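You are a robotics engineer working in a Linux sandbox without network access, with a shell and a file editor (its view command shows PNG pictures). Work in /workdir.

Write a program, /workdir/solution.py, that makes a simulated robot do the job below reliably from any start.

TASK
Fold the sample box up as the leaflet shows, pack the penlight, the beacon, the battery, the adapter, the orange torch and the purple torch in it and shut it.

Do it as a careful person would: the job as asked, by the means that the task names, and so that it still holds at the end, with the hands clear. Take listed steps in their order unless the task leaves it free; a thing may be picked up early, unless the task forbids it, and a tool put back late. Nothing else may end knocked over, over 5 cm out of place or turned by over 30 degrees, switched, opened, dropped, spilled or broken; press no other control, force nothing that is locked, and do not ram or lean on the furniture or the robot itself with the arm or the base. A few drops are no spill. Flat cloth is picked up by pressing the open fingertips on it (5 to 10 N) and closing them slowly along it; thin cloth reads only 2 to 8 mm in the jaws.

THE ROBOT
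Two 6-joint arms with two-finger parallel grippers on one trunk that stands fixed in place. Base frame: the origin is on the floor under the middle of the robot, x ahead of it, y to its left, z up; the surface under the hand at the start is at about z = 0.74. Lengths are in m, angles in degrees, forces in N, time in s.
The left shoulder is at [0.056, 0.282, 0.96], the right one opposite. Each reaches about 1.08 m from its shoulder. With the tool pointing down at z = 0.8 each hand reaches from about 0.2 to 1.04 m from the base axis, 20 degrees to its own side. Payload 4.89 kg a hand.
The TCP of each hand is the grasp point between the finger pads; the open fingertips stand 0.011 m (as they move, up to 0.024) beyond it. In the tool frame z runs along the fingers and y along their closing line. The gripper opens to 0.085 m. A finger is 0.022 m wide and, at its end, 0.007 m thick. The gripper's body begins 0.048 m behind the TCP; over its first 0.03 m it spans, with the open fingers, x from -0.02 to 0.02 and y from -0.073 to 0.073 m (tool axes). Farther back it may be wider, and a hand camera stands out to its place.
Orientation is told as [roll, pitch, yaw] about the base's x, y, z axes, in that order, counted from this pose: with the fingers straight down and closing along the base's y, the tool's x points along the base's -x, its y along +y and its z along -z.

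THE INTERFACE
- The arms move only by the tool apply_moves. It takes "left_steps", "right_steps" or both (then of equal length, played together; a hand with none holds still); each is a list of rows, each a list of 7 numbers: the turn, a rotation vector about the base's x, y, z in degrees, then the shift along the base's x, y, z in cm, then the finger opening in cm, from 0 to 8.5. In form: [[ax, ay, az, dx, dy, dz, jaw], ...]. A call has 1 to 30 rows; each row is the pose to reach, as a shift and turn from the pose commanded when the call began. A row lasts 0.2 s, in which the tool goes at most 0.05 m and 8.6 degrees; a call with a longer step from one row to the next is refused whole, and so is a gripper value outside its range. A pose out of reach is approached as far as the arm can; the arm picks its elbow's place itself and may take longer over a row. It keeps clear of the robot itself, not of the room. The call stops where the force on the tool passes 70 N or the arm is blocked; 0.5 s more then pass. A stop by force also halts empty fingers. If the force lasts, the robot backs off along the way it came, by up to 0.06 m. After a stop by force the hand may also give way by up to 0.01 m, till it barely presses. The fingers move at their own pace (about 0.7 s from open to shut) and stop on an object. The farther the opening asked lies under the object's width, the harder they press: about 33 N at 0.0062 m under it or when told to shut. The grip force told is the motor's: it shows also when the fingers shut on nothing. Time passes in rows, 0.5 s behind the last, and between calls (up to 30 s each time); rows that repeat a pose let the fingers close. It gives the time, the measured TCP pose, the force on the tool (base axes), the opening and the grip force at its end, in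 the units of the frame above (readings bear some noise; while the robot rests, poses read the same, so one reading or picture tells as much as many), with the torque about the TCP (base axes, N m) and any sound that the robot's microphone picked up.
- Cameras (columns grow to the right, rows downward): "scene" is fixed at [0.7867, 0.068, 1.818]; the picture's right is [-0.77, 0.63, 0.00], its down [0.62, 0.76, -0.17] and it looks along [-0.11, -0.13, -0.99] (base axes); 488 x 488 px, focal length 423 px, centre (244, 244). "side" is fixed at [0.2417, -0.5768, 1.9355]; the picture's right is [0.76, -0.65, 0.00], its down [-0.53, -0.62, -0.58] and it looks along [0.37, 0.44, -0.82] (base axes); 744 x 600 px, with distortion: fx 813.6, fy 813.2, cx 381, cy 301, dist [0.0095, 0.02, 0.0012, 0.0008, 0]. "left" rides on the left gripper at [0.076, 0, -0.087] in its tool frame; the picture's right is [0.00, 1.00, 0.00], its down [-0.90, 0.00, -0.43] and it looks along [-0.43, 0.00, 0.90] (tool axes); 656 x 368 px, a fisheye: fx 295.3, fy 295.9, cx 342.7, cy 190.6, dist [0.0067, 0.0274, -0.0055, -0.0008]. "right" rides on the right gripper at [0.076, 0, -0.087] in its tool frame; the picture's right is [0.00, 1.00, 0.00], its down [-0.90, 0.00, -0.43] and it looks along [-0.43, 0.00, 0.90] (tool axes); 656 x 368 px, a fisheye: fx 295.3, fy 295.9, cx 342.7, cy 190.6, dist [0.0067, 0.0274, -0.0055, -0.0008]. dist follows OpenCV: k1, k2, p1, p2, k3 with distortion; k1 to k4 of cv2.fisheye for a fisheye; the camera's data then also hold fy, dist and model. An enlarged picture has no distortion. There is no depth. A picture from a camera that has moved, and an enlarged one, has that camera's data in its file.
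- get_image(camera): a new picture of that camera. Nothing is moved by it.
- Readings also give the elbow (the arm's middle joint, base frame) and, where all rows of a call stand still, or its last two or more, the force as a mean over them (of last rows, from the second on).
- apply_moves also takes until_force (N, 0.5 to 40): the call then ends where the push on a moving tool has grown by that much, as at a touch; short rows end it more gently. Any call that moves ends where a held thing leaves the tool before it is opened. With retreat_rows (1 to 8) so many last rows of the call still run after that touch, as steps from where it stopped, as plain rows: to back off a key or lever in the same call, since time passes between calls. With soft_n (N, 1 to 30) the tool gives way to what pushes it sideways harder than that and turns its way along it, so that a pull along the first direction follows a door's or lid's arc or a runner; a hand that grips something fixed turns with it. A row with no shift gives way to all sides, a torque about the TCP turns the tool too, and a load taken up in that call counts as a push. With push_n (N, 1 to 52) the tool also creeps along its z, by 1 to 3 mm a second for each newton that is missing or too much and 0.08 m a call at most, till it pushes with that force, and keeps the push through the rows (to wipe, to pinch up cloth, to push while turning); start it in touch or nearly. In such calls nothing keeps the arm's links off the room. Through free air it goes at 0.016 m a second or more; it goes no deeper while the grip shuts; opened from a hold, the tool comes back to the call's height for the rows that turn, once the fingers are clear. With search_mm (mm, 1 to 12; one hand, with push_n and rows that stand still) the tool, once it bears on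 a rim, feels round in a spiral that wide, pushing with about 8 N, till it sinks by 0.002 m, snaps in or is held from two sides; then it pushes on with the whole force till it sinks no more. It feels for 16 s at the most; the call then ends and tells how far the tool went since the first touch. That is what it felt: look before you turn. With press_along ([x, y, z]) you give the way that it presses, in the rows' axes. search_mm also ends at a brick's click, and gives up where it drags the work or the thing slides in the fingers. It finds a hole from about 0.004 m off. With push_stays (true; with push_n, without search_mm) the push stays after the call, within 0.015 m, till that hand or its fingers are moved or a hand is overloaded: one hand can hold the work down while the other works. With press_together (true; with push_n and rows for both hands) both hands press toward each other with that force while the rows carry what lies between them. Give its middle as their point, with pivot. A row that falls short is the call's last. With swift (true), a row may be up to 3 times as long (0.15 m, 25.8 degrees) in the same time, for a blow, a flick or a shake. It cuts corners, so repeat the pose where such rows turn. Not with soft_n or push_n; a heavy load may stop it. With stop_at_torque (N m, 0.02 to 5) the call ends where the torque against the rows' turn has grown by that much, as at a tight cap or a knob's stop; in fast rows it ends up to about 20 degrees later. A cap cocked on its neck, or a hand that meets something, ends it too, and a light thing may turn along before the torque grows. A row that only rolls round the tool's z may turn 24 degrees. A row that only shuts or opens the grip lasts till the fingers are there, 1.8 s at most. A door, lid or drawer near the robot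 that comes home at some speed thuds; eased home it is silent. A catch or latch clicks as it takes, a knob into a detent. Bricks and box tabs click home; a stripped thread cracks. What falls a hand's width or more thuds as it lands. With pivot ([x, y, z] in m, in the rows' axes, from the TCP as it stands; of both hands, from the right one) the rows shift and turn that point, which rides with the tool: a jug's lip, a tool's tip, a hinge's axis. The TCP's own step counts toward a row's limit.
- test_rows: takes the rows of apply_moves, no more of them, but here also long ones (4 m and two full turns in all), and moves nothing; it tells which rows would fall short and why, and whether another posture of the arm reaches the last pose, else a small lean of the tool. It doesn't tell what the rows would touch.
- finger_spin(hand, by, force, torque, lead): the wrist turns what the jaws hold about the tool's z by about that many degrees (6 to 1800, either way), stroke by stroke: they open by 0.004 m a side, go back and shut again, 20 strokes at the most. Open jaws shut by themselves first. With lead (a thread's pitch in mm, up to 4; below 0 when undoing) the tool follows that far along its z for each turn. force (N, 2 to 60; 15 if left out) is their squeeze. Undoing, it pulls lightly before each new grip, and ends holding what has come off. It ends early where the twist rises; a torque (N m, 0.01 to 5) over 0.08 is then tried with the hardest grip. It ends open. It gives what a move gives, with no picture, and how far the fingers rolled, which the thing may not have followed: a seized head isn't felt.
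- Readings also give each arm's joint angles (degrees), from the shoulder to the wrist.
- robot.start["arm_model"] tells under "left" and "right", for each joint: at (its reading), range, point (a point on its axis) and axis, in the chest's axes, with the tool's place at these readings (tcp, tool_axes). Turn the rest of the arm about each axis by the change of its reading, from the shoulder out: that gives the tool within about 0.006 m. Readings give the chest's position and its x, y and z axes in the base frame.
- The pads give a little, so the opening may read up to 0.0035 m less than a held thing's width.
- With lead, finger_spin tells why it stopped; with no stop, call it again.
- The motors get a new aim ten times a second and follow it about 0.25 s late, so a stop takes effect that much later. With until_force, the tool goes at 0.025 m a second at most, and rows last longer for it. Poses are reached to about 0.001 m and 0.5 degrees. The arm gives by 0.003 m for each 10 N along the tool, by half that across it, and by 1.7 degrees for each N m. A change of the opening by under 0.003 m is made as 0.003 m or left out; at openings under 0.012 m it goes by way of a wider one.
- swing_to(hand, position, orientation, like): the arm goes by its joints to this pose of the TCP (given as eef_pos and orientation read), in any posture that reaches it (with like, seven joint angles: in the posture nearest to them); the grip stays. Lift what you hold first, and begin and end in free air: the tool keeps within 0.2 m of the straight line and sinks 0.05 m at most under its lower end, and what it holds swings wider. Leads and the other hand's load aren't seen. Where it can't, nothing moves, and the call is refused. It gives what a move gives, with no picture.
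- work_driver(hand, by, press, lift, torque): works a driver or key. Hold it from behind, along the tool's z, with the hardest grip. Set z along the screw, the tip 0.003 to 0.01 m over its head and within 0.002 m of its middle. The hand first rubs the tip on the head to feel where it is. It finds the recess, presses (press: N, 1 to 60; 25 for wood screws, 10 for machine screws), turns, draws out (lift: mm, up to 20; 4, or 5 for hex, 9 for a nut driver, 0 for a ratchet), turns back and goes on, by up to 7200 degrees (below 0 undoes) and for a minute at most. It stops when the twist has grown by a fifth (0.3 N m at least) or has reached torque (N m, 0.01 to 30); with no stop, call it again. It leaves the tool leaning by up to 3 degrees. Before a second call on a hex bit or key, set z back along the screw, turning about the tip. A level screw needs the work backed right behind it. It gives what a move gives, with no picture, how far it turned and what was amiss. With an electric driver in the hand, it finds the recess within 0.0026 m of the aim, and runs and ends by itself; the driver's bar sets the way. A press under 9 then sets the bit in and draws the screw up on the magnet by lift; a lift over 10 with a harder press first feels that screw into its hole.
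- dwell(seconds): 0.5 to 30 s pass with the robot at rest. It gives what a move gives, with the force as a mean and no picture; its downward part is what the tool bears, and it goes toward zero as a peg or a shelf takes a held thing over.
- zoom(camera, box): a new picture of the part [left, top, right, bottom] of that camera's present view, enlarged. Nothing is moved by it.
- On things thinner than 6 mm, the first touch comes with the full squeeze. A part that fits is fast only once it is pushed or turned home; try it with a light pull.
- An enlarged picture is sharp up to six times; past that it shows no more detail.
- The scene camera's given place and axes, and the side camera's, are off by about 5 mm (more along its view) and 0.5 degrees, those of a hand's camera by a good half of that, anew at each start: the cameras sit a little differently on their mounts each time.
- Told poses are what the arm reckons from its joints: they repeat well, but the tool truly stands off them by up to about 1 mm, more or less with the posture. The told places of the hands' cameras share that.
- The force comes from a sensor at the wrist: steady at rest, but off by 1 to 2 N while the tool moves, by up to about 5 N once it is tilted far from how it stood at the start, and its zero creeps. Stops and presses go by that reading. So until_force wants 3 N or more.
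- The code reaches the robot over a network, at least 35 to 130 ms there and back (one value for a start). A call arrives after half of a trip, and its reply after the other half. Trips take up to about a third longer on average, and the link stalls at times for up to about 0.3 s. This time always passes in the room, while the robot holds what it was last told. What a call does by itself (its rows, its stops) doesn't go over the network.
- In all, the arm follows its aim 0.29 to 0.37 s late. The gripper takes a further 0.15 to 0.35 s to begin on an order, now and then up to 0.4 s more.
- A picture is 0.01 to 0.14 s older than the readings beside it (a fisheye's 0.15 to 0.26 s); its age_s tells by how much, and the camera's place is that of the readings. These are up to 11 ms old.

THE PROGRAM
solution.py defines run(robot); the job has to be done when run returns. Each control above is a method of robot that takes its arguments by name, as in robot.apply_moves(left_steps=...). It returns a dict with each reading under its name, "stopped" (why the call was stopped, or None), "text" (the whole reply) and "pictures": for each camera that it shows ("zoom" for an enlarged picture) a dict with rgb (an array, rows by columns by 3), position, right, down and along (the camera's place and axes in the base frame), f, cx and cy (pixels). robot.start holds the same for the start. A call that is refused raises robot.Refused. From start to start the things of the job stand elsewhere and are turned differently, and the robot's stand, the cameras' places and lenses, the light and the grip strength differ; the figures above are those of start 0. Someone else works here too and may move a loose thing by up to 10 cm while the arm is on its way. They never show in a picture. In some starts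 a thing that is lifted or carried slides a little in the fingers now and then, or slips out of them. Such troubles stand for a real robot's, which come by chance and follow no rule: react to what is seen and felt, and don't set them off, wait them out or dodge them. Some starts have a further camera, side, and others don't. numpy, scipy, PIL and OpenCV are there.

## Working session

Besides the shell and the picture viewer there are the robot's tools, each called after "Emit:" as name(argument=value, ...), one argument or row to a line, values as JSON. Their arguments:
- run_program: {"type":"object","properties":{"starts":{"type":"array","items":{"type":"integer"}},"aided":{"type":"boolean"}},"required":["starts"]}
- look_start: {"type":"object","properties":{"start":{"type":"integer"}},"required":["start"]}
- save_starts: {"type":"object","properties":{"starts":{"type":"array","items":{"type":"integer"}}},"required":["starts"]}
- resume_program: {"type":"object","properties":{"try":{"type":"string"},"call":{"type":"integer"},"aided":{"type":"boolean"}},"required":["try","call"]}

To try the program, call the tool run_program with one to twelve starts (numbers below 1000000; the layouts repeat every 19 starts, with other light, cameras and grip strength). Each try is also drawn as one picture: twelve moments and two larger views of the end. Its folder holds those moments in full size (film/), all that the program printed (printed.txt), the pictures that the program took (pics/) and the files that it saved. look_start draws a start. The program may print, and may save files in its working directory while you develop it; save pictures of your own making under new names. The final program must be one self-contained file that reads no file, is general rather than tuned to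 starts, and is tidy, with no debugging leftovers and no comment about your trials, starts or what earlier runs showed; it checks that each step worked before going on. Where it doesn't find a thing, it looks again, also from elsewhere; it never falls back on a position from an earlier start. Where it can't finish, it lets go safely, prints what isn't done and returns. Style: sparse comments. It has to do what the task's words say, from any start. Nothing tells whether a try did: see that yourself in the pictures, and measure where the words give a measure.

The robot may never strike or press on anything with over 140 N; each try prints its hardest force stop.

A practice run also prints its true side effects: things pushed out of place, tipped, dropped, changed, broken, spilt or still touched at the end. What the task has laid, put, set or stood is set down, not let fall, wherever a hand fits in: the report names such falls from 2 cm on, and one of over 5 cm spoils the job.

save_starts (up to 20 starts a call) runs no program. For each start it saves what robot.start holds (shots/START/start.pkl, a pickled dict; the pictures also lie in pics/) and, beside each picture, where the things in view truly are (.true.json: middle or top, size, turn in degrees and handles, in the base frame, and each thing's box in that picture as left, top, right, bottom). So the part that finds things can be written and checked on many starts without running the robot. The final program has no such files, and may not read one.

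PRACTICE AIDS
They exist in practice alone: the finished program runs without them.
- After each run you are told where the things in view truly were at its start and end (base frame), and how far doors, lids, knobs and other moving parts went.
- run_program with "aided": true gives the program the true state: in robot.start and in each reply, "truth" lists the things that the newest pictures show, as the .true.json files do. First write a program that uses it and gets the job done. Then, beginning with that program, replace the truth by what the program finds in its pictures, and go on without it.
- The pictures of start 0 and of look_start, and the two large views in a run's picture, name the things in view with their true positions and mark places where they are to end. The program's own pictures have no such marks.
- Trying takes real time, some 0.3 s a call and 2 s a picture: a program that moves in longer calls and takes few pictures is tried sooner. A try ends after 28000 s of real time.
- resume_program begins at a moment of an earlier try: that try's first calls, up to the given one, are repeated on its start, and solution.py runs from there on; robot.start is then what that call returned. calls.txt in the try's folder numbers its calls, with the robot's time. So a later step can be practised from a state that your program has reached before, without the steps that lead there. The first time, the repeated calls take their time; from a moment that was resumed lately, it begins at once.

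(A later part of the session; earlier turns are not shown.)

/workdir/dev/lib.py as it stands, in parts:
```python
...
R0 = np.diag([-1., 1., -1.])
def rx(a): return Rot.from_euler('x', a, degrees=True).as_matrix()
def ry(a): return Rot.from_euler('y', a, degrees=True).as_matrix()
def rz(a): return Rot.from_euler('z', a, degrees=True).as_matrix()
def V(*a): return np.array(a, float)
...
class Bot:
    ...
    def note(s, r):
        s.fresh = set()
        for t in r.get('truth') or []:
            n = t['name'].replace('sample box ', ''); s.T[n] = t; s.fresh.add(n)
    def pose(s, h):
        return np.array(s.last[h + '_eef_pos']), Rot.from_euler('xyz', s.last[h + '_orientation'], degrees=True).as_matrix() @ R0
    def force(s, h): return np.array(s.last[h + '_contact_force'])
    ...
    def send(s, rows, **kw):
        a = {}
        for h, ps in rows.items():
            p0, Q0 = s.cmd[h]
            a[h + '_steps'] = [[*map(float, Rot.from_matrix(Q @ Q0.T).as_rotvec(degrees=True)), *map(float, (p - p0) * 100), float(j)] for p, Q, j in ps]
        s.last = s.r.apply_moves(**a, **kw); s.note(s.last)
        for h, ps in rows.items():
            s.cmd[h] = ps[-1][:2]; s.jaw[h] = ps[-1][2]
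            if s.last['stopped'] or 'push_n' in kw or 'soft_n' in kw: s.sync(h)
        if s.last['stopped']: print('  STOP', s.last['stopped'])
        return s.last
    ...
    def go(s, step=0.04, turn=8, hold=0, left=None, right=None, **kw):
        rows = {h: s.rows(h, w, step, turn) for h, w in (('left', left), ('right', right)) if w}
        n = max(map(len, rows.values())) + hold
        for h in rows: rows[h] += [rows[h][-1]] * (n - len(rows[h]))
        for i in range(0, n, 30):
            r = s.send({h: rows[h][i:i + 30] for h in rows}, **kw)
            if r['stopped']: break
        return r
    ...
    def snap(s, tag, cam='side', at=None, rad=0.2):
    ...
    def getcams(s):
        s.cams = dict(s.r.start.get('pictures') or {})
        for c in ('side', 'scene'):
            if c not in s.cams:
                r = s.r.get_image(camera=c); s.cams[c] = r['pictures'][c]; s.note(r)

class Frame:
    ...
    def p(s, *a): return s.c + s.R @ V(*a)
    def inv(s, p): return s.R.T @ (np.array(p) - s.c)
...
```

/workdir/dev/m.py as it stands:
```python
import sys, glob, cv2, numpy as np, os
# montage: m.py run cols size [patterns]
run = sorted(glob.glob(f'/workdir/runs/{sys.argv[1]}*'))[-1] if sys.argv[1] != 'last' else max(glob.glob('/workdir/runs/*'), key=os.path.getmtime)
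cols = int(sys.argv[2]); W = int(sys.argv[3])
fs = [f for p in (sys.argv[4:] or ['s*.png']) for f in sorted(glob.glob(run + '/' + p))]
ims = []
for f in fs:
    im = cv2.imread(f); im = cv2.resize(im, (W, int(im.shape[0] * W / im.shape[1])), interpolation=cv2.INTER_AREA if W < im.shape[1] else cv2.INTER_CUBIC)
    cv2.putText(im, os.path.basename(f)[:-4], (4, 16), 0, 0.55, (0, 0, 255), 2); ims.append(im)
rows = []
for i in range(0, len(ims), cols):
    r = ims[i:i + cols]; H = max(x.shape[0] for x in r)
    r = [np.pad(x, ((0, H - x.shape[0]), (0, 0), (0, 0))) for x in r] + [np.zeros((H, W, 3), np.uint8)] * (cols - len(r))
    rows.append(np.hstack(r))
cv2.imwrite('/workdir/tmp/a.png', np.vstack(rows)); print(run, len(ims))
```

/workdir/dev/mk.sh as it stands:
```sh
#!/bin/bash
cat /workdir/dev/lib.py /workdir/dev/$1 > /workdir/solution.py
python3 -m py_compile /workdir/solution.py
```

View /workdir/tmp/a.png

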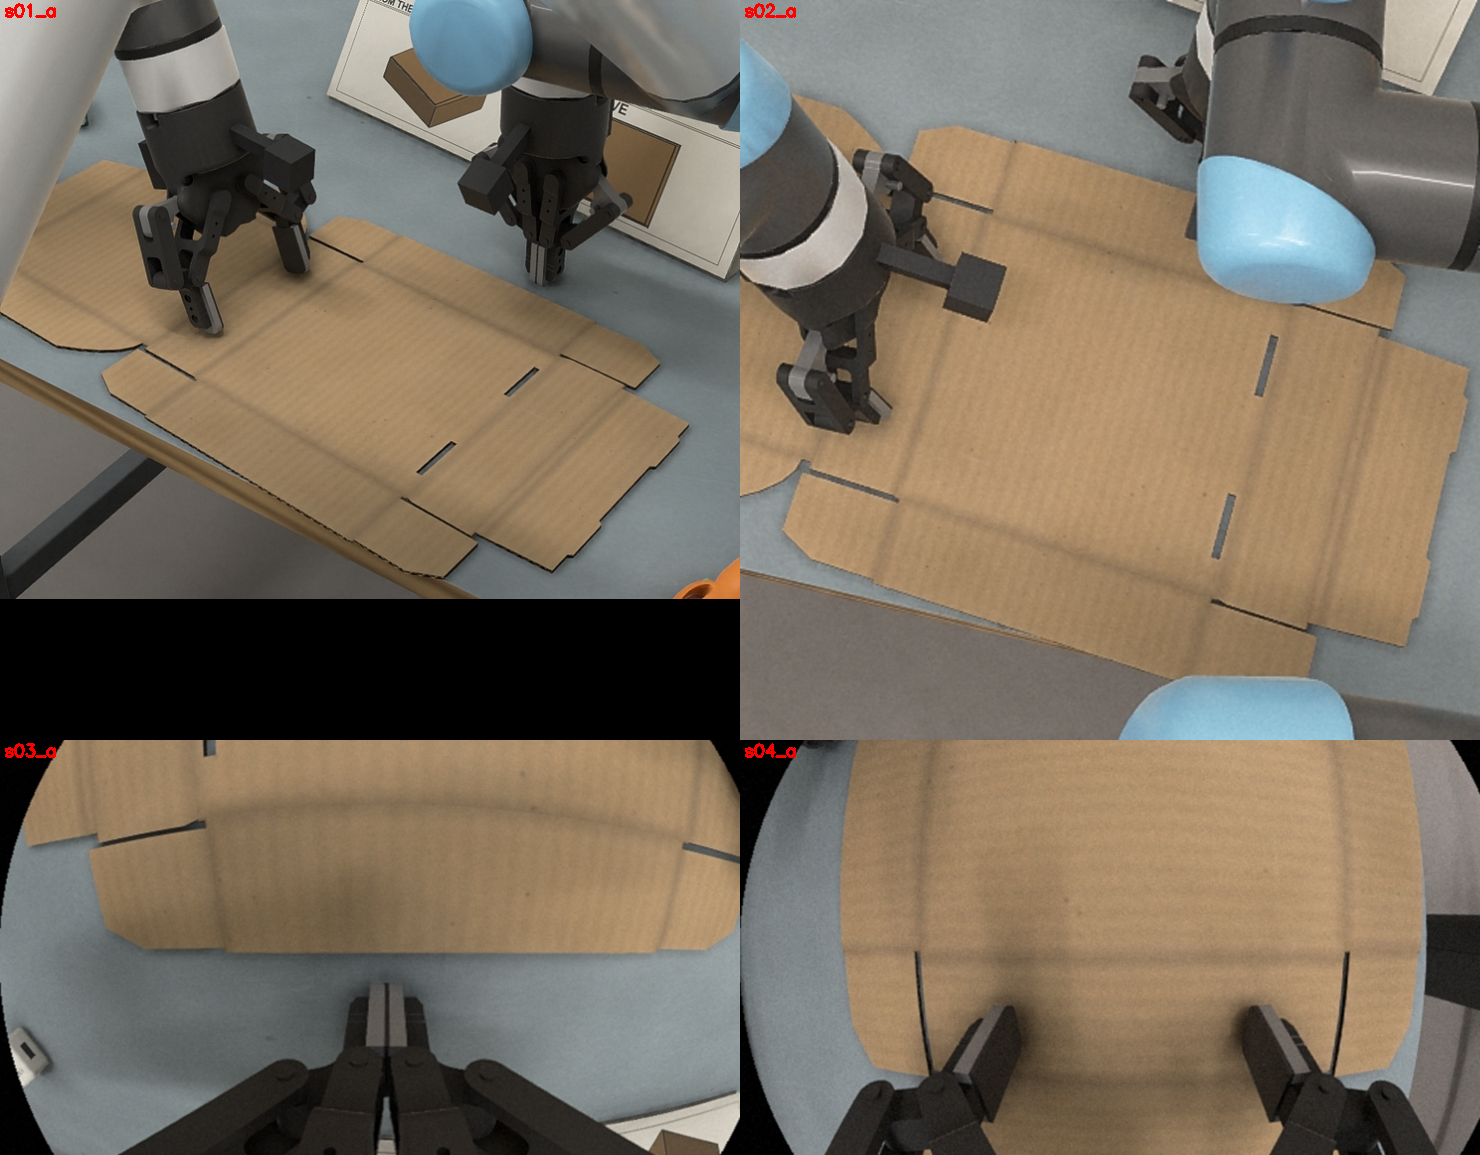

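```bash
cd /workdir; sed -i "s|for f in sorted(glob.glob(run + '/' + p))\]|for f in sorted(glob.glob(run + '/' + p)) if f.endswith('png')]|" dev/m.py
sed -i "s|print('  STOP', s.last\['stopped'\])|print('  STOP', s.last['stopped'][11:70])|" dev/lib.py
cat > dev/e2.py <<'EOF'
def run(robot):
    b = Bot(robot); b.getcams()
    F = Frame(b.T['sample box']['centre'], b.T['sample box']['yaw'])
    QL = F.R @ rx(-20) @ rz(90) @ R0
    pl = F.p(0, 0.115, 0.017)
    b.go(left=[(pl + V(0, 0, 0.03), QL, 8.5)], right=[(F.p(0.16, -0.0, 0.1), F.R @ R0, 0)])
    b.go(left=[(pl - V(0, 0, 0.01), QL, 8.5)], step=0.005, until_force=4)
    b.go(left=[(None, None)], hold=4, push_n=30, push_stays=True, press_along=[0, 0, -1])
    b.go(right=[(F.p(0.149, 0, 0.035), None)])
    def rep(t):
        print(t, F.inv(b.pose('right')[0]), F.R.T @ b.force('right'), F.R.T @ b.force('left'), b.T['right side']['now'] if 'right side' in b.fresh else None, b.T['sample box']['centre'])
    b.go(right=[(F.p(0.149, 0, 0.02), None)], step=0.002, until_force=3)
    rep('table')
    ax = list(F.R @ V(-1, 0, 0))
    b.go(right=[(None, None)], hold=5, push_n=8, press_along=ax)
    rep('push')
    b.snap('a', 'side', F.p(0.12, 0, 0.02), 0.06)
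    for dz in (0.002, 0.003, 0.005, 0.005, 0.005):
        b.go(right=[(b.cmd['right'][0] + V(0, 0, dz), None)], step=0.001, hold=1, push_n=8, press_along=ax)
        rep(dz)
        if b.T['right side']['now'] > 25: break
    b.snap('b', 'side', F.p(0.08, 0, 0.03), 0.1)
    for x in (0.12, 0.11, 0.10, 0.095, 0.09):
        b.go(right=[(F.p(x, 0, 0.055), None)], step=0.004, hold=1)
        rep(x)
    b.snap('c', 'side', F.p(0.08, 0, 0.03), 0.1)
    b.go(right=[(F.p(0.15, 0, 0.055), None)], step=0.01, hold=1)
    rep('free')
    b.snap('d', 'side', F.p(0.08, 0, 0.03), 0.1)
    b.last = robot.dwell(seconds=10); b.note(b.last); rep('later')
EOF
dev/mk.sh e2.py
```

```text
(no output)
```

Emit:
run_program(
  starts=[1],
  aided=true,
)

```text
start 1: the program ran to its end; ended at 42 s after 22 calls; force stops 0; side effects: sample box back is still touched; picture: runs/005_start1/film.png
truly, at the start (base frame, m): sample box middle [0.62, -0.182, 0.741], turned -5.0 degrees; penlight middle [0.651, 0.302, 0.749], turned -40.0 degrees; sample box inside top [0.62, -0.18, 0.743], turned -5.0 degrees; beacon middle [0.884, 0.322, 0.753], turned 3.0 degrees; battery middle [0.758, 0.243, 0.748], turned -129.0 degrees; adapter middle [0.814, -0.505, 0.751], turned -67.0 degrees; torch middle [0.543, -0.462, 0.751], turned -17.0 degrees; torch middle [0.645, -0.481, 0.751], turned -20.0 degrees; sample box lid flap middle [0.648, 0.151, 0.741], turned to 0.0 degrees (shut 90.0, open 0.0); sample box left lid wing middle [0.539, 0.056, 0.741], turned to 0.0 degrees (shut 90.0, open 0.0); sample box lid middle [0.639, 0.044, 0.741], turned to 0.0 degrees (shut 90.0, open 0.0); sample box inner wall middle [0.606, -0.353, 0.741], turned to 0.0 degrees (shut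 90.0, open 0.0); sample box wall top middle [0.608, -0.326, 0.741], turned to -0.0 degrees (shut 90.0, open 0.0); sample box right lid wing middle [0.74, 0.039, 0.741], turned to 0.0 degrees (shut 90.0, open 0.0); sample box front wall middle [0.61, -0.298, 0.741], turned to -0.0 degrees (shut 90.0, open 0.0); sample box right front ear middle [0.721, -0.308, 0.741], turned to -0.0 degrees (shut 90.0, open 0.0)
truly, at the end (base frame, m): sample box middle [0.62, -0.182, 0.742], turned -5.0 degrees; penlight middle [0.651, 0.302, 0.749], turned -40.0 degrees; sample box inside top [0.62, -0.18, 0.743], turned -5.0 degrees; beacon middle [0.884, 0.322, 0.753], turned 3.0 degrees; battery middle [0.758, 0.243, 0.748], turned -129.0 degrees; adapter middle [0.814, -0.505, 0.751], turned -67.0 degrees; torch middle [0.543, -0.462, 0.751], turned -17.0 degrees; torch middle [0.645, -0.481, 0.751], turned -20.0 degrees; sample box back wall middle [0.63, -0.066, 0.741], turned to 0.0 degrees (shut 90.0, open 0.0); sample box right side middle [0.731, -0.192, 0.742], turned to 0.0 degrees (shut 90.0, open 0.0); sample box right back ear middle [0.741, -0.077, 0.742], turned to 0.7 degrees (shut 90.0, open 0.0); sample box left back ear middle [0.519, -0.057, 0.742], turned to 0.7 degrees (shut 90.0, open 0.0); sample box lid middle [0.64, 0.044, 0.742], turned to 0.5 degrees (shut 90.0, open 0.0); sample box right front ear middle [0.72, -0.309, 0.742], turned to -0.1 degrees (shut 90.0, open 0.0); sample box right lid wing middle [0.741, 0.039, 0.742], turned to 0.0 degrees (shut 90.0, open 0.0); sample box left lid wing middle [0.539, 0.056, 0.742], turned to 0.0 degrees (shut 90.0, open 0.0)
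truly, parts that move: sample box lid flap turns from 90 (shut) to 0 (open) degrees: 0 at the start, 0 to 0 on the way, 0 at the end; sample box left lid wing turns from 90 (shut) to 0 (open) degrees: 0 at the start, 0 to 0 on the way, 0 at the end; sample box lid turns from 90 (shut) to 0 (open) degrees: 0 at the start, 0 to 0.5 on the way, 0.5 at the end; sample box inner wall turns from 90 (shut) to 0 (open) degrees: 0 at the start, 0 to 0 on the way, 0 at the end; sample box wall top turns from 90 (shut) to 0 (open) degrees: -0 at the start, -0 to -0 on the way, -0 at the end; sample box right lid wing turns from 90 (shut) to 0 (open) degrees: 0 at the start, 0 to 0 on the way, 0 at the end; sample box front wall turns from 90 (shut) to 0 (open) degrees: -0 at the start, -0 to -0 on the way, -0 at the end; sample box right front ear turns from 90 (shut) to 0 (open) degrees: -0 at the start, -0.1 to -0 on the way, -0.1 at the end
  STOP row 8 (left hand): the force on the tool changed by as much
  STOP row 8 (right hand): the force on the tool changed by as muc
table [0.1489 0.0006 0.0233] [0.2814 0.2254 1.5   ] [-7.7355 -1.0783 30.    ] 0.0 [0.62, -0.182, 0.741]
push [0.1453 0.0001 0.0245] [ 7.3332 -0.0611  0.4   ] [-8.0256 -1.2041 30.2   ] 1.2 [0.62, -0.182, 0.741]
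0.002 [ 0.1455 -0.0002  0.0256] [ 7.3245  0.0385 -0.6   ] [-8.1987 -1.5203 30.3   ] 1.9 [0.62, -0.182, 0.742]
0.003 [ 0.1454 -0.0001  0.029 ] [ 7.8787  0.5889 -0.5   ] [-8.1426 -1.0135 30.    ] 3.1 [0.62, -0.182, 0.744]
0.005 [ 0.145  -0.0003  0.0333] [ 6.5537 -0.3301 -1.7   ] [-8.1252 -1.2128 30.2   ] 4.9 [0.62, -0.182, 0.747]
0.005 [0.1447 0.0002 0.0377] [ 7.3893  0.4457 -2.3   ] [-7.8351 -1.087  30.3   ] 6.8 [0.62, -0.182, 0.75]
0.005 [0.1415 0.0008 0.0432] [-0.4508  0.5629  0.1   ] [-7.5835 -1.6673 29.8   ] 0.0 [0.62, -0.182, 0.742]
0.12 [ 0.1196 -0.0009  0.055 ] [-1.3125  0.0859 -0.6   ] [-7.4665 -1.8578 30.1   ] 0.0 [0.62, -0.182, 0.742]
0.11 [ 0.1097 -0.0006  0.0548] [-0.6326  0.3462  0.2   ] [-7.0854 -1.6237 29.9   ] 0.0 [0.62, -0.182, 0.742]
0.1 [ 0.0999 -0.0006  0.0552] [-0.6239  0.2466 -0.1   ] [-7.5923 -1.5677 30.4   ] 0.0 [0.62, -0.182, 0.742]
0.095 [ 0.0945 -0.0009  0.0551] [-0.7795 -0.269   0.7   ] [-7.012  -1.3161 29.9   ] 0.0 [0.62, -0.182, 0.742]
0.09 [ 0.0901 -0.0013  0.055 ] [-0.2341  0.381   0.6   ] [-6.8775 -1.7059 29.9   ] 0.0 [0.62, -0.182, 0.742]
free [ 0.1496 -0.0007  0.0549] [-0.8791 -0.2777  0.6   ] [-6.7953 -1.4979 29.7   ] 0.0 [0.62, -0.182, 0.742]
later [ 0.1495 -0.0006  0.0549] [-0.8791 -0.2777  0.5   ] [-6.0893 -1.5366 29.8   ] 0.0 [0.62, -0.182, 0.742]
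```

```bash
cd /workdir; cat > dev/e2.py <<'EOF'
def run(robot):
    b = Bot(robot); b.getcams()
    F = Frame(b.T['sample box']['centre'], b.T['sample box']['yaw'])
    QL = F.R @ rx(-25) @ rz(-90) @ R0
    pl = F.p(0.0, 0.045, 0.018)
    b.go(left=[(pl + V(0, 0, 0.03), QL, 8.5)], right=[(F.p(0.16, -0.04, 0.1), F.R @ R0, 0)])
    b.go(left=[(pl - V(0, 0, 0.01), QL, 8.5)], step=0.005, until_force=4)
    b.go(left=[(None, None)], hold=4, push_n=40, push_stays=True, press_along=[0, 0, -1])
    y = -0.04
    b.go(right=[(F.p(0.149, y, 0.035), None)])
    def rep(t):
        print(t, F.inv(b.pose('right')[0]), F.R.T @ b.force('right'), F.R.T @ b.force('left'), b.T['right side']['now'] if 'right side' in b.fresh else None, b.T['sample box']['centre'])
    b.go(right=[(F.p(0.149, y, 0.02), None)], step=0.002, until_force=3)
    rep('table')
    ax = list(F.R @ V(-1, 0, 0))
    b.go(right=[(None, None)], hold=5, push_n=14, press_along=ax)
    rep('push')
    b.snap('a', 'side', F.p(0.12, y, 0.02), 0.06)
    for dz in (0.002, 0.002, 0.003, 0.003, 0.005, 0.005, 0.005):
        b.go(right=[(b.cmd['right'][0] + V(0, 0, dz), None)], step=0.001, hold=1, push_n=14, press_along=ax)
        rep(dz)
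        if b.T['right side']['now'] > 15: break
    b.snap('b', 'side', F.p(0.08, y, 0.03), 0.1)
    for x, z in ((0.14, 0.04), (0.135, 0.045), (0.13, 0.05), (0.12, 0.055), (0.11, 0.055), (0.10, 0.055), (0.095, 0.055)):
        b.go(right=[(F.p(x, y, z), None)], step=0.004, hold=1)
        rep(x)
    b.snap('c', 'side', F.p(0.08, y, 0.03), 0.1)
    b.go(right=[(F.p(0.15, y, 0.055), None)], step=0.01, hold=1)
    rep('free')
    b.snap('d', 'side', F.p(0.08, y, 0.03), 0.1)
    b.last = robot.dwell(seconds=10); b.note(b.last); rep('later')
EOF
dev/mk.sh e2.py
```

```text
(no output)
```

Emit:
run_program(
  starts=[1],
  aided=true,
)

```text
start 1: the program ran to its end; ended at 49 s after 26 calls; force stops 0; side effects: sample box is still touched; picture: runs/006_start1/film.png
truly, at the start (base frame, m): sample box middle [0.62, -0.182, 0.741], turned -5.0 degrees; penlight middle [0.651, 0.302, 0.749], turned -40.0 degrees; sample box inside top [0.62, -0.18, 0.743], turned -5.0 degrees; beacon middle [0.884, 0.322, 0.753], turned 3.0 degrees; battery middle [0.758, 0.243, 0.748], turned -129.0 degrees; adapter middle [0.814, -0.505, 0.751], turned -67.0 degrees; torch middle [0.543, -0.462, 0.751], turned -17.0 degrees; torch middle [0.645, -0.481, 0.751], turned -20.0 degrees; sample box lid flap middle [0.648, 0.151, 0.741], turned to 0.0 degrees (shut 90.0, open 0.0); sample box left lid wing middle [0.539, 0.056, 0.741], turned to 0.0 degrees (shut 90.0, open 0.0); sample box lid middle [0.639, 0.044, 0.741], turned to 0.0 degrees (shut 90.0, open 0.0); sample box inner wall middle [0.606, -0.353, 0.741], turned to 0.0 degrees (shut 90.0, open 0.0); sample box wall top middle [0.608, -0.326, 0.741], turned to -0.0 degrees (shut 90.0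, open 0.0); sample box right lid wing middle [0.74, 0.039, 0.741], turned to 0.0 degrees (shut 90.0, open 0.0); sample box front wall middle [0.61, -0.298, 0.741], turned to -0.0 degrees (shut 90.0, open 0.0); sample box right front ear middle [0.721, -0.308, 0.741], turned to -0.0 degrees (shut 90.0, open 0.0)
truly, at the end (base frame, m): sample box middle [0.62, -0.183, 0.741], turned -5.0 degrees; penlight middle [0.651, 0.302, 0.749], turned -40.0 degrees; sample box inside top [0.62, -0.181, 0.743], turned -5.0 degrees; beacon middle [0.884, 0.322, 0.753], turned 3.0 degrees; battery middle [0.758, 0.243, 0.748], turned -129.0 degrees; adapter middle [0.814, -0.505, 0.751], turned -67.0 degrees; torch middle [0.543, -0.462, 0.751], turned -17.0 degrees; torch middle [0.645, -0.481, 0.751], turned -20.0 degrees; sample box back wall middle [0.631, -0.067, 0.741], turned to 0.2 degrees (shut 90.0, open 0.0); sample box right side middle [0.731, -0.192, 0.742], turned to 0.1 degrees (shut 90.0, open 0.0); sample box right front ear middle [0.72, -0.309, 0.742], turned to -0.0 degrees (shut 90.0, open 0.0); sample box left side middle [0.51, -0.173, 0.742], turned to 0.1 degrees (shut 90.0, open 0.0); sample box right back ear middle [0.741, -0.077, 0.742], turned to 0.2 degrees (shut 90.0, open 0.0); sample box left back ear middle [0.52, -0.057, 0.742], turned to 0.2 degrees (shut 90.0, open 0.0); sample box front wall middle [0.61, -0.298, 0.742], turned to -0.0 degrees (shut 90.0, open 0.0); sample box lid middle [0.64, 0.044, 0.742], turned to -0.2 degrees (shut 90.0, open 0.0)
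truly, parts that move: sample box lid flap turns from 90 (shut) to 0 (open) degrees: 0 at the start, 0 to 0 on the way, 0 at the end; sample box left lid wing turns from 90 (shut) to 0 (open) degrees: 0 at the start, 0 to 0 on the way, 0 at the end; sample box lid turns from 90 (shut) to 0 (open) degrees: 0 at the start, -0.2 to 0 on the way, -0.2 at the end; sample box inner wall turns from 90 (shut) to 0 (open) degrees: 0 at the start, 0 to 0 on the way, 0 at the end; sample box wall top turns from 90 (shut) to 0 (open) degrees: -0 at the start, -0 to -0 on the way, -0 at the end; sample box right lid wing turns from 90 (shut) to 0 (open) degrees: 0 at the start, 0 to 0 on the way, 0 at the end; sample box front wall turns from 90 (shut) to 0 (open) degrees: -0 at the start, -0 to -0 on the way, -0 at the end; sample box right front ear turns from 90 (shut) to 0 (open) degrees: -0 at the start, -0 to -0 on the way, -0 at the end
  STOP row 8 (left hand): the force on the tool changed by as much
  STOP row 8 (right hand): the force on the tool changed by as muc
table [ 0.1486 -0.039   0.0232] [-0.2167  0.1818  1.2   ] [-10.3405   2.3076  40.    ] 0.1 [0.62, -0.182, 0.741]
push [ 0.1453 -0.0398  0.0255] [13.4797 -0.3264  0.5   ] [-10.856    2.4632  40.5   ] 2.4 [0.62, -0.182, 0.741]
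0.002 [ 0.1452 -0.0401  0.0272] [12.6529 -1.2018 -0.4   ] [-11.0465   2.3462  40.4   ] 4.3 [0.62, -0.182, 0.741]
0.002 [ 0.1449 -0.0401  0.0287] [13.4797 -0.3264 -0.6   ] [-10.9643   2.5541  40.6   ] 6.1 [0.62, -0.182, 0.741]
0.003 [ 0.1445 -0.0404  0.0312] [13.2892 -0.4435 -1.5   ] [-10.9556   2.4545  40.8   ] 9.2 [0.62, -0.182, 0.741]
0.003 [ 0.1439 -0.0404  0.0338] [13.1983 -0.5518 -1.3   ] [-10.8298   2.1644  40.6   ] 12.4 [0.62, -0.182, 0.741]
0.005 [ 0.135  -0.0395  0.0383] [-0.8879 -0.1781  0.8   ] [-9.8897  1.7447 40.1   ] 0.1 [0.62, -0.182, 0.741]
0.005 [ 0.1106 -0.0397  0.0428] [-0.4072  0.0648  0.1   ] [-9.5821  1.6712 39.9   ] 0.1 [0.62, -0.182, 0.741]
0.005 [ 0.0869 -0.0397  0.0485] [-0.8144  0.1295  0.5   ] [-9.3654  1.4894 39.3   ] 0.1 [0.62, -0.182, 0.741]
0.14 [ 0.1396 -0.0404  0.0393] [-1.0311  0.3113  0.    ] [-9.1575  1.4072 39.8   ] 0.1 [0.62, -0.182, 0.741]
0.135 [ 0.1347 -0.0401  0.0449] [-0.0349  0.3985  0.4   ] [-8.9583  1.4247 40.2   ] 0.1 [0.62, -0.182, 0.741]
0.13 [ 0.1303 -0.0398  0.0495] [0.056  0.5068 0.2   ] [-8.9408  1.2254 39.9   ] 0.1 [0.62, -0.182, 0.741]
0.12 [ 0.1195 -0.0399  0.0544] [-0.4333  0.3636  0.4   ] [-9.0579  1.4159 40.    ] 0.1 [0.62, -0.182, 0.741]
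0.11 [ 0.1094 -0.0402  0.0549] [-0.5155  0.1557  0.1   ] [-8.434   1.1694 40.    ] 0.1 [0.62, -0.182, 0.741]
0.1 [ 0.0994 -0.0399  0.0546] [-0.5504  0.5541  0.    ] [-8.5511  1.3599 40.    ] 0.1 [0.62, -0.182, 0.741]
0.095 [ 0.0947 -0.04    0.0545] [-0.9576  0.6189  0.1   ] [-8.5336  1.1607 40.    ] 0.1 [0.62, -0.182, 0.741]
free [ 0.1493 -0.0404  0.0546] [-1.1954 -0.1046  0.2   ] [-8.434   1.1694 39.9   ] 0.1 [0.62, -0.183, 0.741]
later [ 0.1496 -0.04    0.0544] [-0.9962 -0.0872  0.2   ] [-7.3942  0.7584 39.7   ] 0.1 [0.62, -0.183, 0.741]
```

```bash
cd /workdir; cat > dev/e2.py <<'EOF'
def run(robot):
    b = Bot(robot); b.getcams()
    F = Frame(b.T['sample box']['centre'], b.T['sample box']['yaw'])
    QL = F.R @ rx(-25) @ rz(-90) @ R0
    pl = F.p(-0.01, 0.045, 0.018)
    b.go(left=[(pl + V(0, 0, 0.03), QL, 8.5)], right=[(F.p(0.16, -0.04, 0.1), F.R @ R0, 0)])
    b.go(left=[(pl - V(0, 0, 0.01), QL, 8.5)], step=0.005, until_force=4)
    b.go(left=[(None, None)], hold=4, push_n=45, push_stays=True, press_along=[0, 0, -1])
    y = -0.04
    b.go(right=[(F.p(0.149, y, 0.035), None)])
    def rep(t):
        p, Q = b.pose('right'); e = F.inv(p + Q @ V(0.011, 0, 0.0232)) - V(0.0865, 0, 0.0015); f = F.R.T @ b.force('right')
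        a = b.T['right side']['now']; th = np.radians(a)
        print(t, f"ang {a} tip r={np.hypot(e[0], e[2]) * 1e3:.1f} a={np.degrees(np.arctan2(e[2], e[0])):.1f} Fr={f[0] * np.cos(th) + f[2] * np.sin(th):.1f} Ft={f[0] * np.sin(th) - f[2] * np.cos(th):.1f}", F.R.T @ b.force('left'), b.T['sample box']['centre'])
        return np.degrees(np.arctan2(e[2], e[0]))
    b.go(right=[(F.p(0.149, y, 0.02), None)], step=0.002, until_force=3)
    rep('table')
    b.go(right=[(None, None)], hold=5, push_n=20, press_along=list(F.R @ V(-1, 0, 0)))
    a = rep('push')
    for k in range(9):
        th = np.radians(a + 3)
        b.go(right=[(b.cmd['right'][0] + F.R @ V(-np.sin(th), 0, np.cos(th)) * 0.005, None)], step=0.0025, hold=1, push_n=20, press_along=list(F.R @ V(-np.cos(th), 0, -np.sin(th))))
        a = rep(k)
        if abs(b.T['right side']['now'] - a) > 8: break
    b.snap('b', 'side', F.p(0.08, y, 0.03), 0.1)
    b.go(right=[(b.cmd['right'][0] + V(0.02, 0, 0.02), None)], step=0.01, hold=1)
    rep('free')
    b.snap('d', 'side', F.p(0.08, y, 0.03), 0.1)
    b.last = robot.dwell(seconds=10); b.note(b.last); rep('later')
EOF
dev/mk.sh e2.py
```

```text
(no output)
```

Emit:
run_program(
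  starts=[1],
  aided=true,
)

```text
start 1: the program ran to its end; ended at 37 s after 19 calls; force stops 0; side effects: sample box is still touched; picture: runs/007_start1/film.png
truly, at the start (base frame, m): sample box middle [0.62, -0.182, 0.741], turned -5.0 degrees; penlight middle [0.651, 0.302, 0.749], turned -40.0 degrees; sample box inside top [0.62, -0.18, 0.743], turned -5.0 degrees; beacon middle [0.884, 0.322, 0.753], turned 3.0 degrees; battery middle [0.758, 0.243, 0.748], turned -129.0 degrees; adapter middle [0.814, -0.505, 0.751], turned -67.0 degrees; torch middle [0.543, -0.462, 0.751], turned -17.0 degrees; torch middle [0.645, -0.481, 0.751], turned -20.0 degrees; sample box lid flap middle [0.648, 0.151, 0.741], turned to 0.0 degrees (shut 90.0, open 0.0); sample box left lid wing middle [0.539, 0.056, 0.741], turned to 0.0 degrees (shut 90.0, open 0.0); sample box lid middle [0.639, 0.044, 0.741], turned to 0.0 degrees (shut 90.0, open 0.0); sample box inner wall middle [0.606, -0.353, 0.741], turned to 0.0 degrees (shut 90.0, open 0.0); sample box wall top middle [0.608, -0.326, 0.741], turned to -0.0 degrees (shut 90.0, open 0.0); sample box right lid wing middle [0.74, 0.039, 0.741], turned to 0.0 degrees (shut 90.0, open 0.0); sample box front wall middle [0.61, -0.298, 0.741], turned to -0.0 degrees (shut 90.0, open 0.0); sample box right front ear middle [0.721, -0.308, 0.741], turned to -0.0 degrees (shut 90.0, open 0.0)
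truly, at the end (base frame, m): sample box middle [0.619, -0.183, 0.741], turned -5.0 degrees; penlight middle [0.651, 0.302, 0.749], turned -40.0 degrees; sample box inside top [0.619, -0.181, 0.743], turned -5.0 degrees; beacon middle [0.884, 0.322, 0.753], turned 3.0 degrees; battery middle [0.758, 0.243, 0.748], turned -129.0 degrees; adapter middle [0.814, -0.505, 0.751], turned -67.0 degrees; torch middle [0.543, -0.462, 0.751], turned -17.0 degrees; torch middle [0.645, -0.481, 0.751], turned -20.0 degrees; sample box back wall middle [0.63, -0.067, 0.741], turned to 0.3 degrees (shut 90.0, open 0.0); sample box right side middle [0.727, -0.193, 0.753], turned to 29.2 degrees (shut 90.0, open 0.0); sample box right front ear middle [0.715, -0.31, 0.753], turned to -0.0 degrees (shut 90.0, open 0.0); sample box left side middle [0.508, -0.172, 0.742], turned to 0.2 degrees (shut 90.0, open 0.0); sample box left back ear middle [0.52, -0.057, 0.742], turned to 0.2 degrees (shut 90.0, open 0.0); sample box right back ear middle [0.738, -0.078, 0.753], turned to 0.1 degrees (shut 90.0, open 0.0); sample box front wall middle [0.608, -0.299, 0.742], turned to -0.0 degrees (shut 90.0, open 0.0); sample box lid middle [0.641, 0.043, 0.742], turned to -0.2 degrees (shut 90.0, open 0.0)
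truly, parts that move: sample box lid flap turns from 90 (shut) to 0 (open) degrees: 0 at the start, 0 to 0 on the way, 0 at the end; sample box left lid wing turns from 90 (shut) to 0 (open) degrees: 0 at the start, 0 to 0 on the way, 0 at the end; sample box lid turns from 90 (shut) to 0 (open) degrees: 0 at the start, -0.2 to 0 on the way, -0.2 at the end; sample box inner wall turns from 90 (shut) to 0 (open) degrees: 0 at the start, 0 to 0 on the way, 0 at the end; sample box wall top turns from 90 (shut) to 0 (open) degrees: -0 at the start, -0 to -0 on the way, -0 at the end; sample box right lid wing turns from 90 (shut) to 0 (open) degrees: 0 at the start, 0 to 0 on the way, 0 at the end; sample box front wall turns from 90 (shut) to 0 (open) degrees: -0 at the start, -0 to -0 on the way, -0 at the end; sample box right front ear turns from 90 (shut) to 0 (open) degrees: -0 at the start, -0 to -0 on the way, -0 at the end
  STOP row 8 (left hand): the force on the tool changed by as much
  STOP row 8 (right hand): the force on the tool changed by as muc
table ang 0.1 tip r=51.8 a=-1.6 Fr=-1.0 Ft=-0.4 [-9.7739  3.8629 45.2   ] [0.62, -0.182, 0.741]
push ang 3.0 tip r=47.2 a=1.0 Fr=20.0 Ft=1.2 [-11.3155   3.1257  45.9   ] [0.619, -0.183, 0.741]
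0 ang 7.4 tip r=46.6 a=6.1 Fr=18.9 Ft=2.3 [-11.7874   2.7832  45.7   ] [0.619, -0.183, 0.741]
1 ang 13.5 tip r=46.5 a=12.3 Fr=18.7 Ft=4.7 [-11.7961   2.8829  46.    ] [0.619, -0.183, 0.741]
2 ang 20.9 tip r=46.6 a=20.1 Fr=18.6 Ft=5.5 [-11.7961   2.8829  45.9   ] [0.619, -0.183, 0.741]
3 ang 28.5 tip r=46.7 a=27.9 Fr=19.2 Ft=4.2 [-11.4624   2.5105  45.7   ] [0.619, -0.183, 0.741]
4 ang 35.5 tip r=46.7 a=35.3 Fr=19.8 Ft=5.2 [-11.3715   2.6189  45.4   ] [0.619, -0.183, 0.741]
5 ang 42.3 tip r=46.9 a=42.3 Fr=19.4 Ft=4.4 [-11.4624   2.5105  45.5   ] [0.619, -0.183, 0.741]
6 ang 49.3 tip r=47.0 a=49.8 Fr=19.3 Ft=4.4 [-10.8909   2.8617  45.1   ] [0.619, -0.183, 0.741]
7 ang 56.6 tip r=47.1 a=57.3 Fr=19.9 Ft=4.4 [-10.7651   2.5715  45.2   ] [0.619, -0.183, 0.741]
8 ang 63.1 tip r=47.2 a=64.0 Fr=20.3 Ft=4.2 [-10.648   2.381  44.9  ] [0.619, -0.183, 0.741]
free ang 29.2 tip r=62.9 a=57.3 Fr=-0.6 Ft=-0.6 [-10.7912   2.8704  45.    ] [0.619, -0.183, 0.741]
later ang 29.2 tip r=63.0 a=57.3 Fr=-0.3 Ft=-0.4 [-9.6294  1.0648 45.    ] [0.619, -0.183, 0.741]
```

```bash
cd /workdir; cat runs/007_start1/calls.txt | tail -5; cat > dev/e3.py <<'EOF'
def run(robot):
    b = Bot(robot); b.getcams()
    F = Frame(b.T['sample box']['centre'], b.T['sample box']['yaw'])
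    QL = F.R @ rx(-25) @ rz(0) @ R0
    b.go(left=[(b.cmd['left'][0] + V(0, 0, 0.04), None)])
    pl = F.p(-0.055, 0.06, 0.028)
    b.go(left=[(pl + V(0, 0, 0.03), QL, 0)], hold=3)
    b.go(left=[(pl - V(0, 0, 0.01), QL, 0)], step=0.005, until_force=4)
    b.go(left=[(None, None)], hold=4, push_n=30, push_stays=True, press_along=[0, 0, -1])
    y = -0.03
    def rep(t):
        f = F.R.T @ b.force('right')
        a = b.T['right side']['now']; th = np.radians(a)
        print(t, f"ang {a}  Fr={f[0] * np.cos(th) + f[2] * np.sin(th):.1f} Ft={f[0] * np.sin(th) - f[2] * np.cos(th):.1f}", b.T['sample box']['centre'], b.T['sample box']['yaw'])
    Q = F.R @ ry(35) @ R0
    def at(a, r=0.036, out=0.0):
        th = np.radians(a); e = V(0.0865, y, 0.0015) + r * V(np.cos(th), 0, np.sin(th)) + (0.0015 + out) * V(np.sin(th), 0, -np.cos(th))
        loc = V(0.011, 0, 0.0232) if a < 145 else V(-0.011, 0, 0.0232)
        return (F.p(*e) - Q @ loc, Q, 0)
    b.go(right=[(F.p(0.19, y, 0.08), Q), (F.p(0.18, y, 0.035), Q)])
    rep('start')
    b.snap('a', 'side', F.p(0.08, y, 0.03), 0.12)
    for top in (70, 90, 110, 130, 144):
        b.go(right=[at(a, 0.040) for a in list(range(30, top, 10)) + [top]], step=0.01, hold=2); rep(top)
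        if top == 144: b.snap('b', 'side', F.p(0.08, y, 0.03), 0.12)
        b.go(right=[at(a, 0.040) for a in range(top, 25, -10)], step=0.01, hold=2); rep('  free')
    b.last = robot.dwell(seconds=30); b.note(b.last); rep('later')
    b.snap('c', 'side', F.p(0.08, y, 0.03), 0.12)
EOF
dev/mk.sh e3.py
```

```text
15 24.5 s apply_moves
16 24.6 s zoom
17 26.1 s apply_moves
18 26.2 s zoom
19 36.8 s dwell
```

Emit:
resume_program(
  try="007_start1",
  call=19,
  aided=true,
)

```text
start 1: the program ran to its end; ended at 107 s after 21 calls; force stops 0; side effects: sample box is still touched; picture: runs/008_start1/film.png
truly, at the start (base frame, m): sample box middle [0.62, -0.182, 0.741], turned -5.0 degrees; penlight middle [0.651, 0.302, 0.749], turned -40.0 degrees; sample box inside top [0.62, -0.18, 0.743], turned -5.0 degrees; beacon middle [0.884, 0.322, 0.753], turned 3.0 degrees; battery middle [0.758, 0.243, 0.748], turned -129.0 degrees; adapter middle [0.814, -0.505, 0.751], turned -67.0 degrees; torch middle [0.543, -0.462, 0.751], turned -17.0 degrees; torch middle [0.645, -0.481, 0.751], turned -20.0 degrees; sample box lid flap middle [0.648, 0.151, 0.741], turned to 0.0 degrees (shut 90.0, open 0.0); sample box left lid wing middle [0.539, 0.056, 0.741], turned to 0.0 degrees (shut 90.0, open 0.0); sample box lid middle [0.639, 0.044, 0.741], turned to 0.0 degrees (shut 90.0, open 0.0); sample box inner wall middle [0.606, -0.353, 0.741], turned to 0.0 degrees (shut 90.0, open 0.0); sample box wall top middle [0.608, -0.326, 0.741], turned to -0.0 degrees (shut 90.0, open 0.0); sample box right lid wing middle [0.74, 0.039, 0.741], turned to 0.0 degrees (shut 90.0, open 0.0); sample box front wall middle [0.61, -0.298, 0.741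], turned to -0.0 degrees (shut 90.0, open 0.0); sample box right front ear middle [0.721, -0.308, 0.741], turned to -0.0 degrees (shut 90.0, open 0.0)
truly, at the end (base frame, m): sample box middle [0.62, -0.183, 0.741], turned -6.0 degrees; penlight middle [0.651, 0.302, 0.749], turned -40.0 degrees; sample box inside top [0.62, -0.182, 0.743], turned -6.0 degrees; beacon middle [0.884, 0.322, 0.753], turned 3.0 degrees; battery middle [0.758, 0.243, 0.748], turned -129.0 degrees; adapter middle [0.814, -0.505, 0.751], turned -67.0 degrees; torch middle [0.543, -0.462, 0.751], turned -17.0 degrees; torch middle [0.645, -0.481, 0.751], turned -20.0 degrees; sample box right side middle [0.713, -0.192, 0.765], turned to 74.1 degrees (shut 90.0, open 0.0); sample box left back ear middle [0.521, -0.057, 0.742], turned to 0.3 degrees (shut 90.0, open 0.0); sample box back wall middle [0.631, -0.068, 0.742], turned to 0.2 degrees (shut 90.0, open 0.0); sample box left side middle [0.509, -0.173, 0.742], turned to 0.2 degrees (shut 90.0, open 0.0); sample box right front ear middle [0.702, -0.309, 0.765], turned to -1.0 degrees (shut 90.0, open 0.0); sample box right back ear middle [0.724, -0.077, 0.765], turned to -0.9 degrees (shut 90.0, open 0.0); sample box front wall middle [0.609, -0.299, 0.742], turned to 0.0 degrees (shut 90.0, open 0.0); sample box lid middle [0.642, 0.043, 0.742], turned to -0.2 degrees (shut 90.0, open 0.0)
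truly, parts that move: sample box lid flap turns from 90 (shut) to 0 (open) degrees: 0 at the start, 0 to 0 on the way, 0 at the end; sample box left lid wing turns from 90 (shut) to 0 (open) degrees: 0 at the start, 0 to 0 on the way, 0 at the end; sample box lid turns from 90 (shut) to 0 (open) degrees: 0 at the start, -0.2 to 0 on the way, -0.2 at the end; sample box inner wall turns from 90 (shut) to 0 (open) degrees: 0 at the start, 0 to 0 on the way, 0 at the end; sample box wall top turns from 90 (shut) to 0 (open) degrees: -0 at the start, -0 to -0 on the way, -0 at the end; sample box right lid wing turns from 90 (shut) to 0 (open) degrees: 0 at the start, 0 to 0 on the way, 0 at the end; sample box front wall turns from 90 (shut) to 0 (open) degrees: -0 at the start, -0 to -0 on the way, 0 at the end; sample box right front ear turns from 90 (shut) to 0 (open) degrees: -0 at the start, -7.2 to -0 on the way, -1 at the end
  STOP row 4 (left hand): the force on the tool changed by as much
start ang 29.2  Fr=0.0 Ft=-1.9 [0.619, -0.183, 0.741] -5.0
70 ang 66.7  Fr=1.0 Ft=4.2 [0.619, -0.183, 0.741] -5.0
  free ang 33.4  Fr=-0.0 Ft=-0.7 [0.619, -0.183, 0.741] -5.0
90 ang 87.4  Fr=-0.8 Ft=3.5 [0.619, -0.183, 0.741] -6.0
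  free ang 43.9  Fr=-0.0 Ft=-1.6 [0.619, -0.183, 0.741] -6.0
110 ang 107.5  Fr=-0.7 Ft=4.2 [0.619, -0.183, 0.741] -6.0
  free ang 54.5  Fr=0.5 Ft=-1.5 [0.619, -0.183, 0.741] -6.0
130 ang 127.5  Fr=-0.8 Ft=4.3 [0.619, -0.183, 0.741] -6.0
  free ang 65.9  Fr=1.1 Ft=-1.4 [0.619, -0.183, 0.741] -6.0
144 ang 138.2  Fr=1.7 Ft=8.8 [0.62, -0.183, 0.741] -6.0
  free ang 74.1  Fr=1.0 Ft=-1.6 [0.62, -0.183, 0.741] -6.0
later ang 74.1  Fr=1.2 Ft=-1.6 [0.62, -0.183, 0.741] -6.0
```

```bash
cd /workdir; python3 dev/m.py last 3 600
```

```text
/workdir/runs/008_start1 3
```

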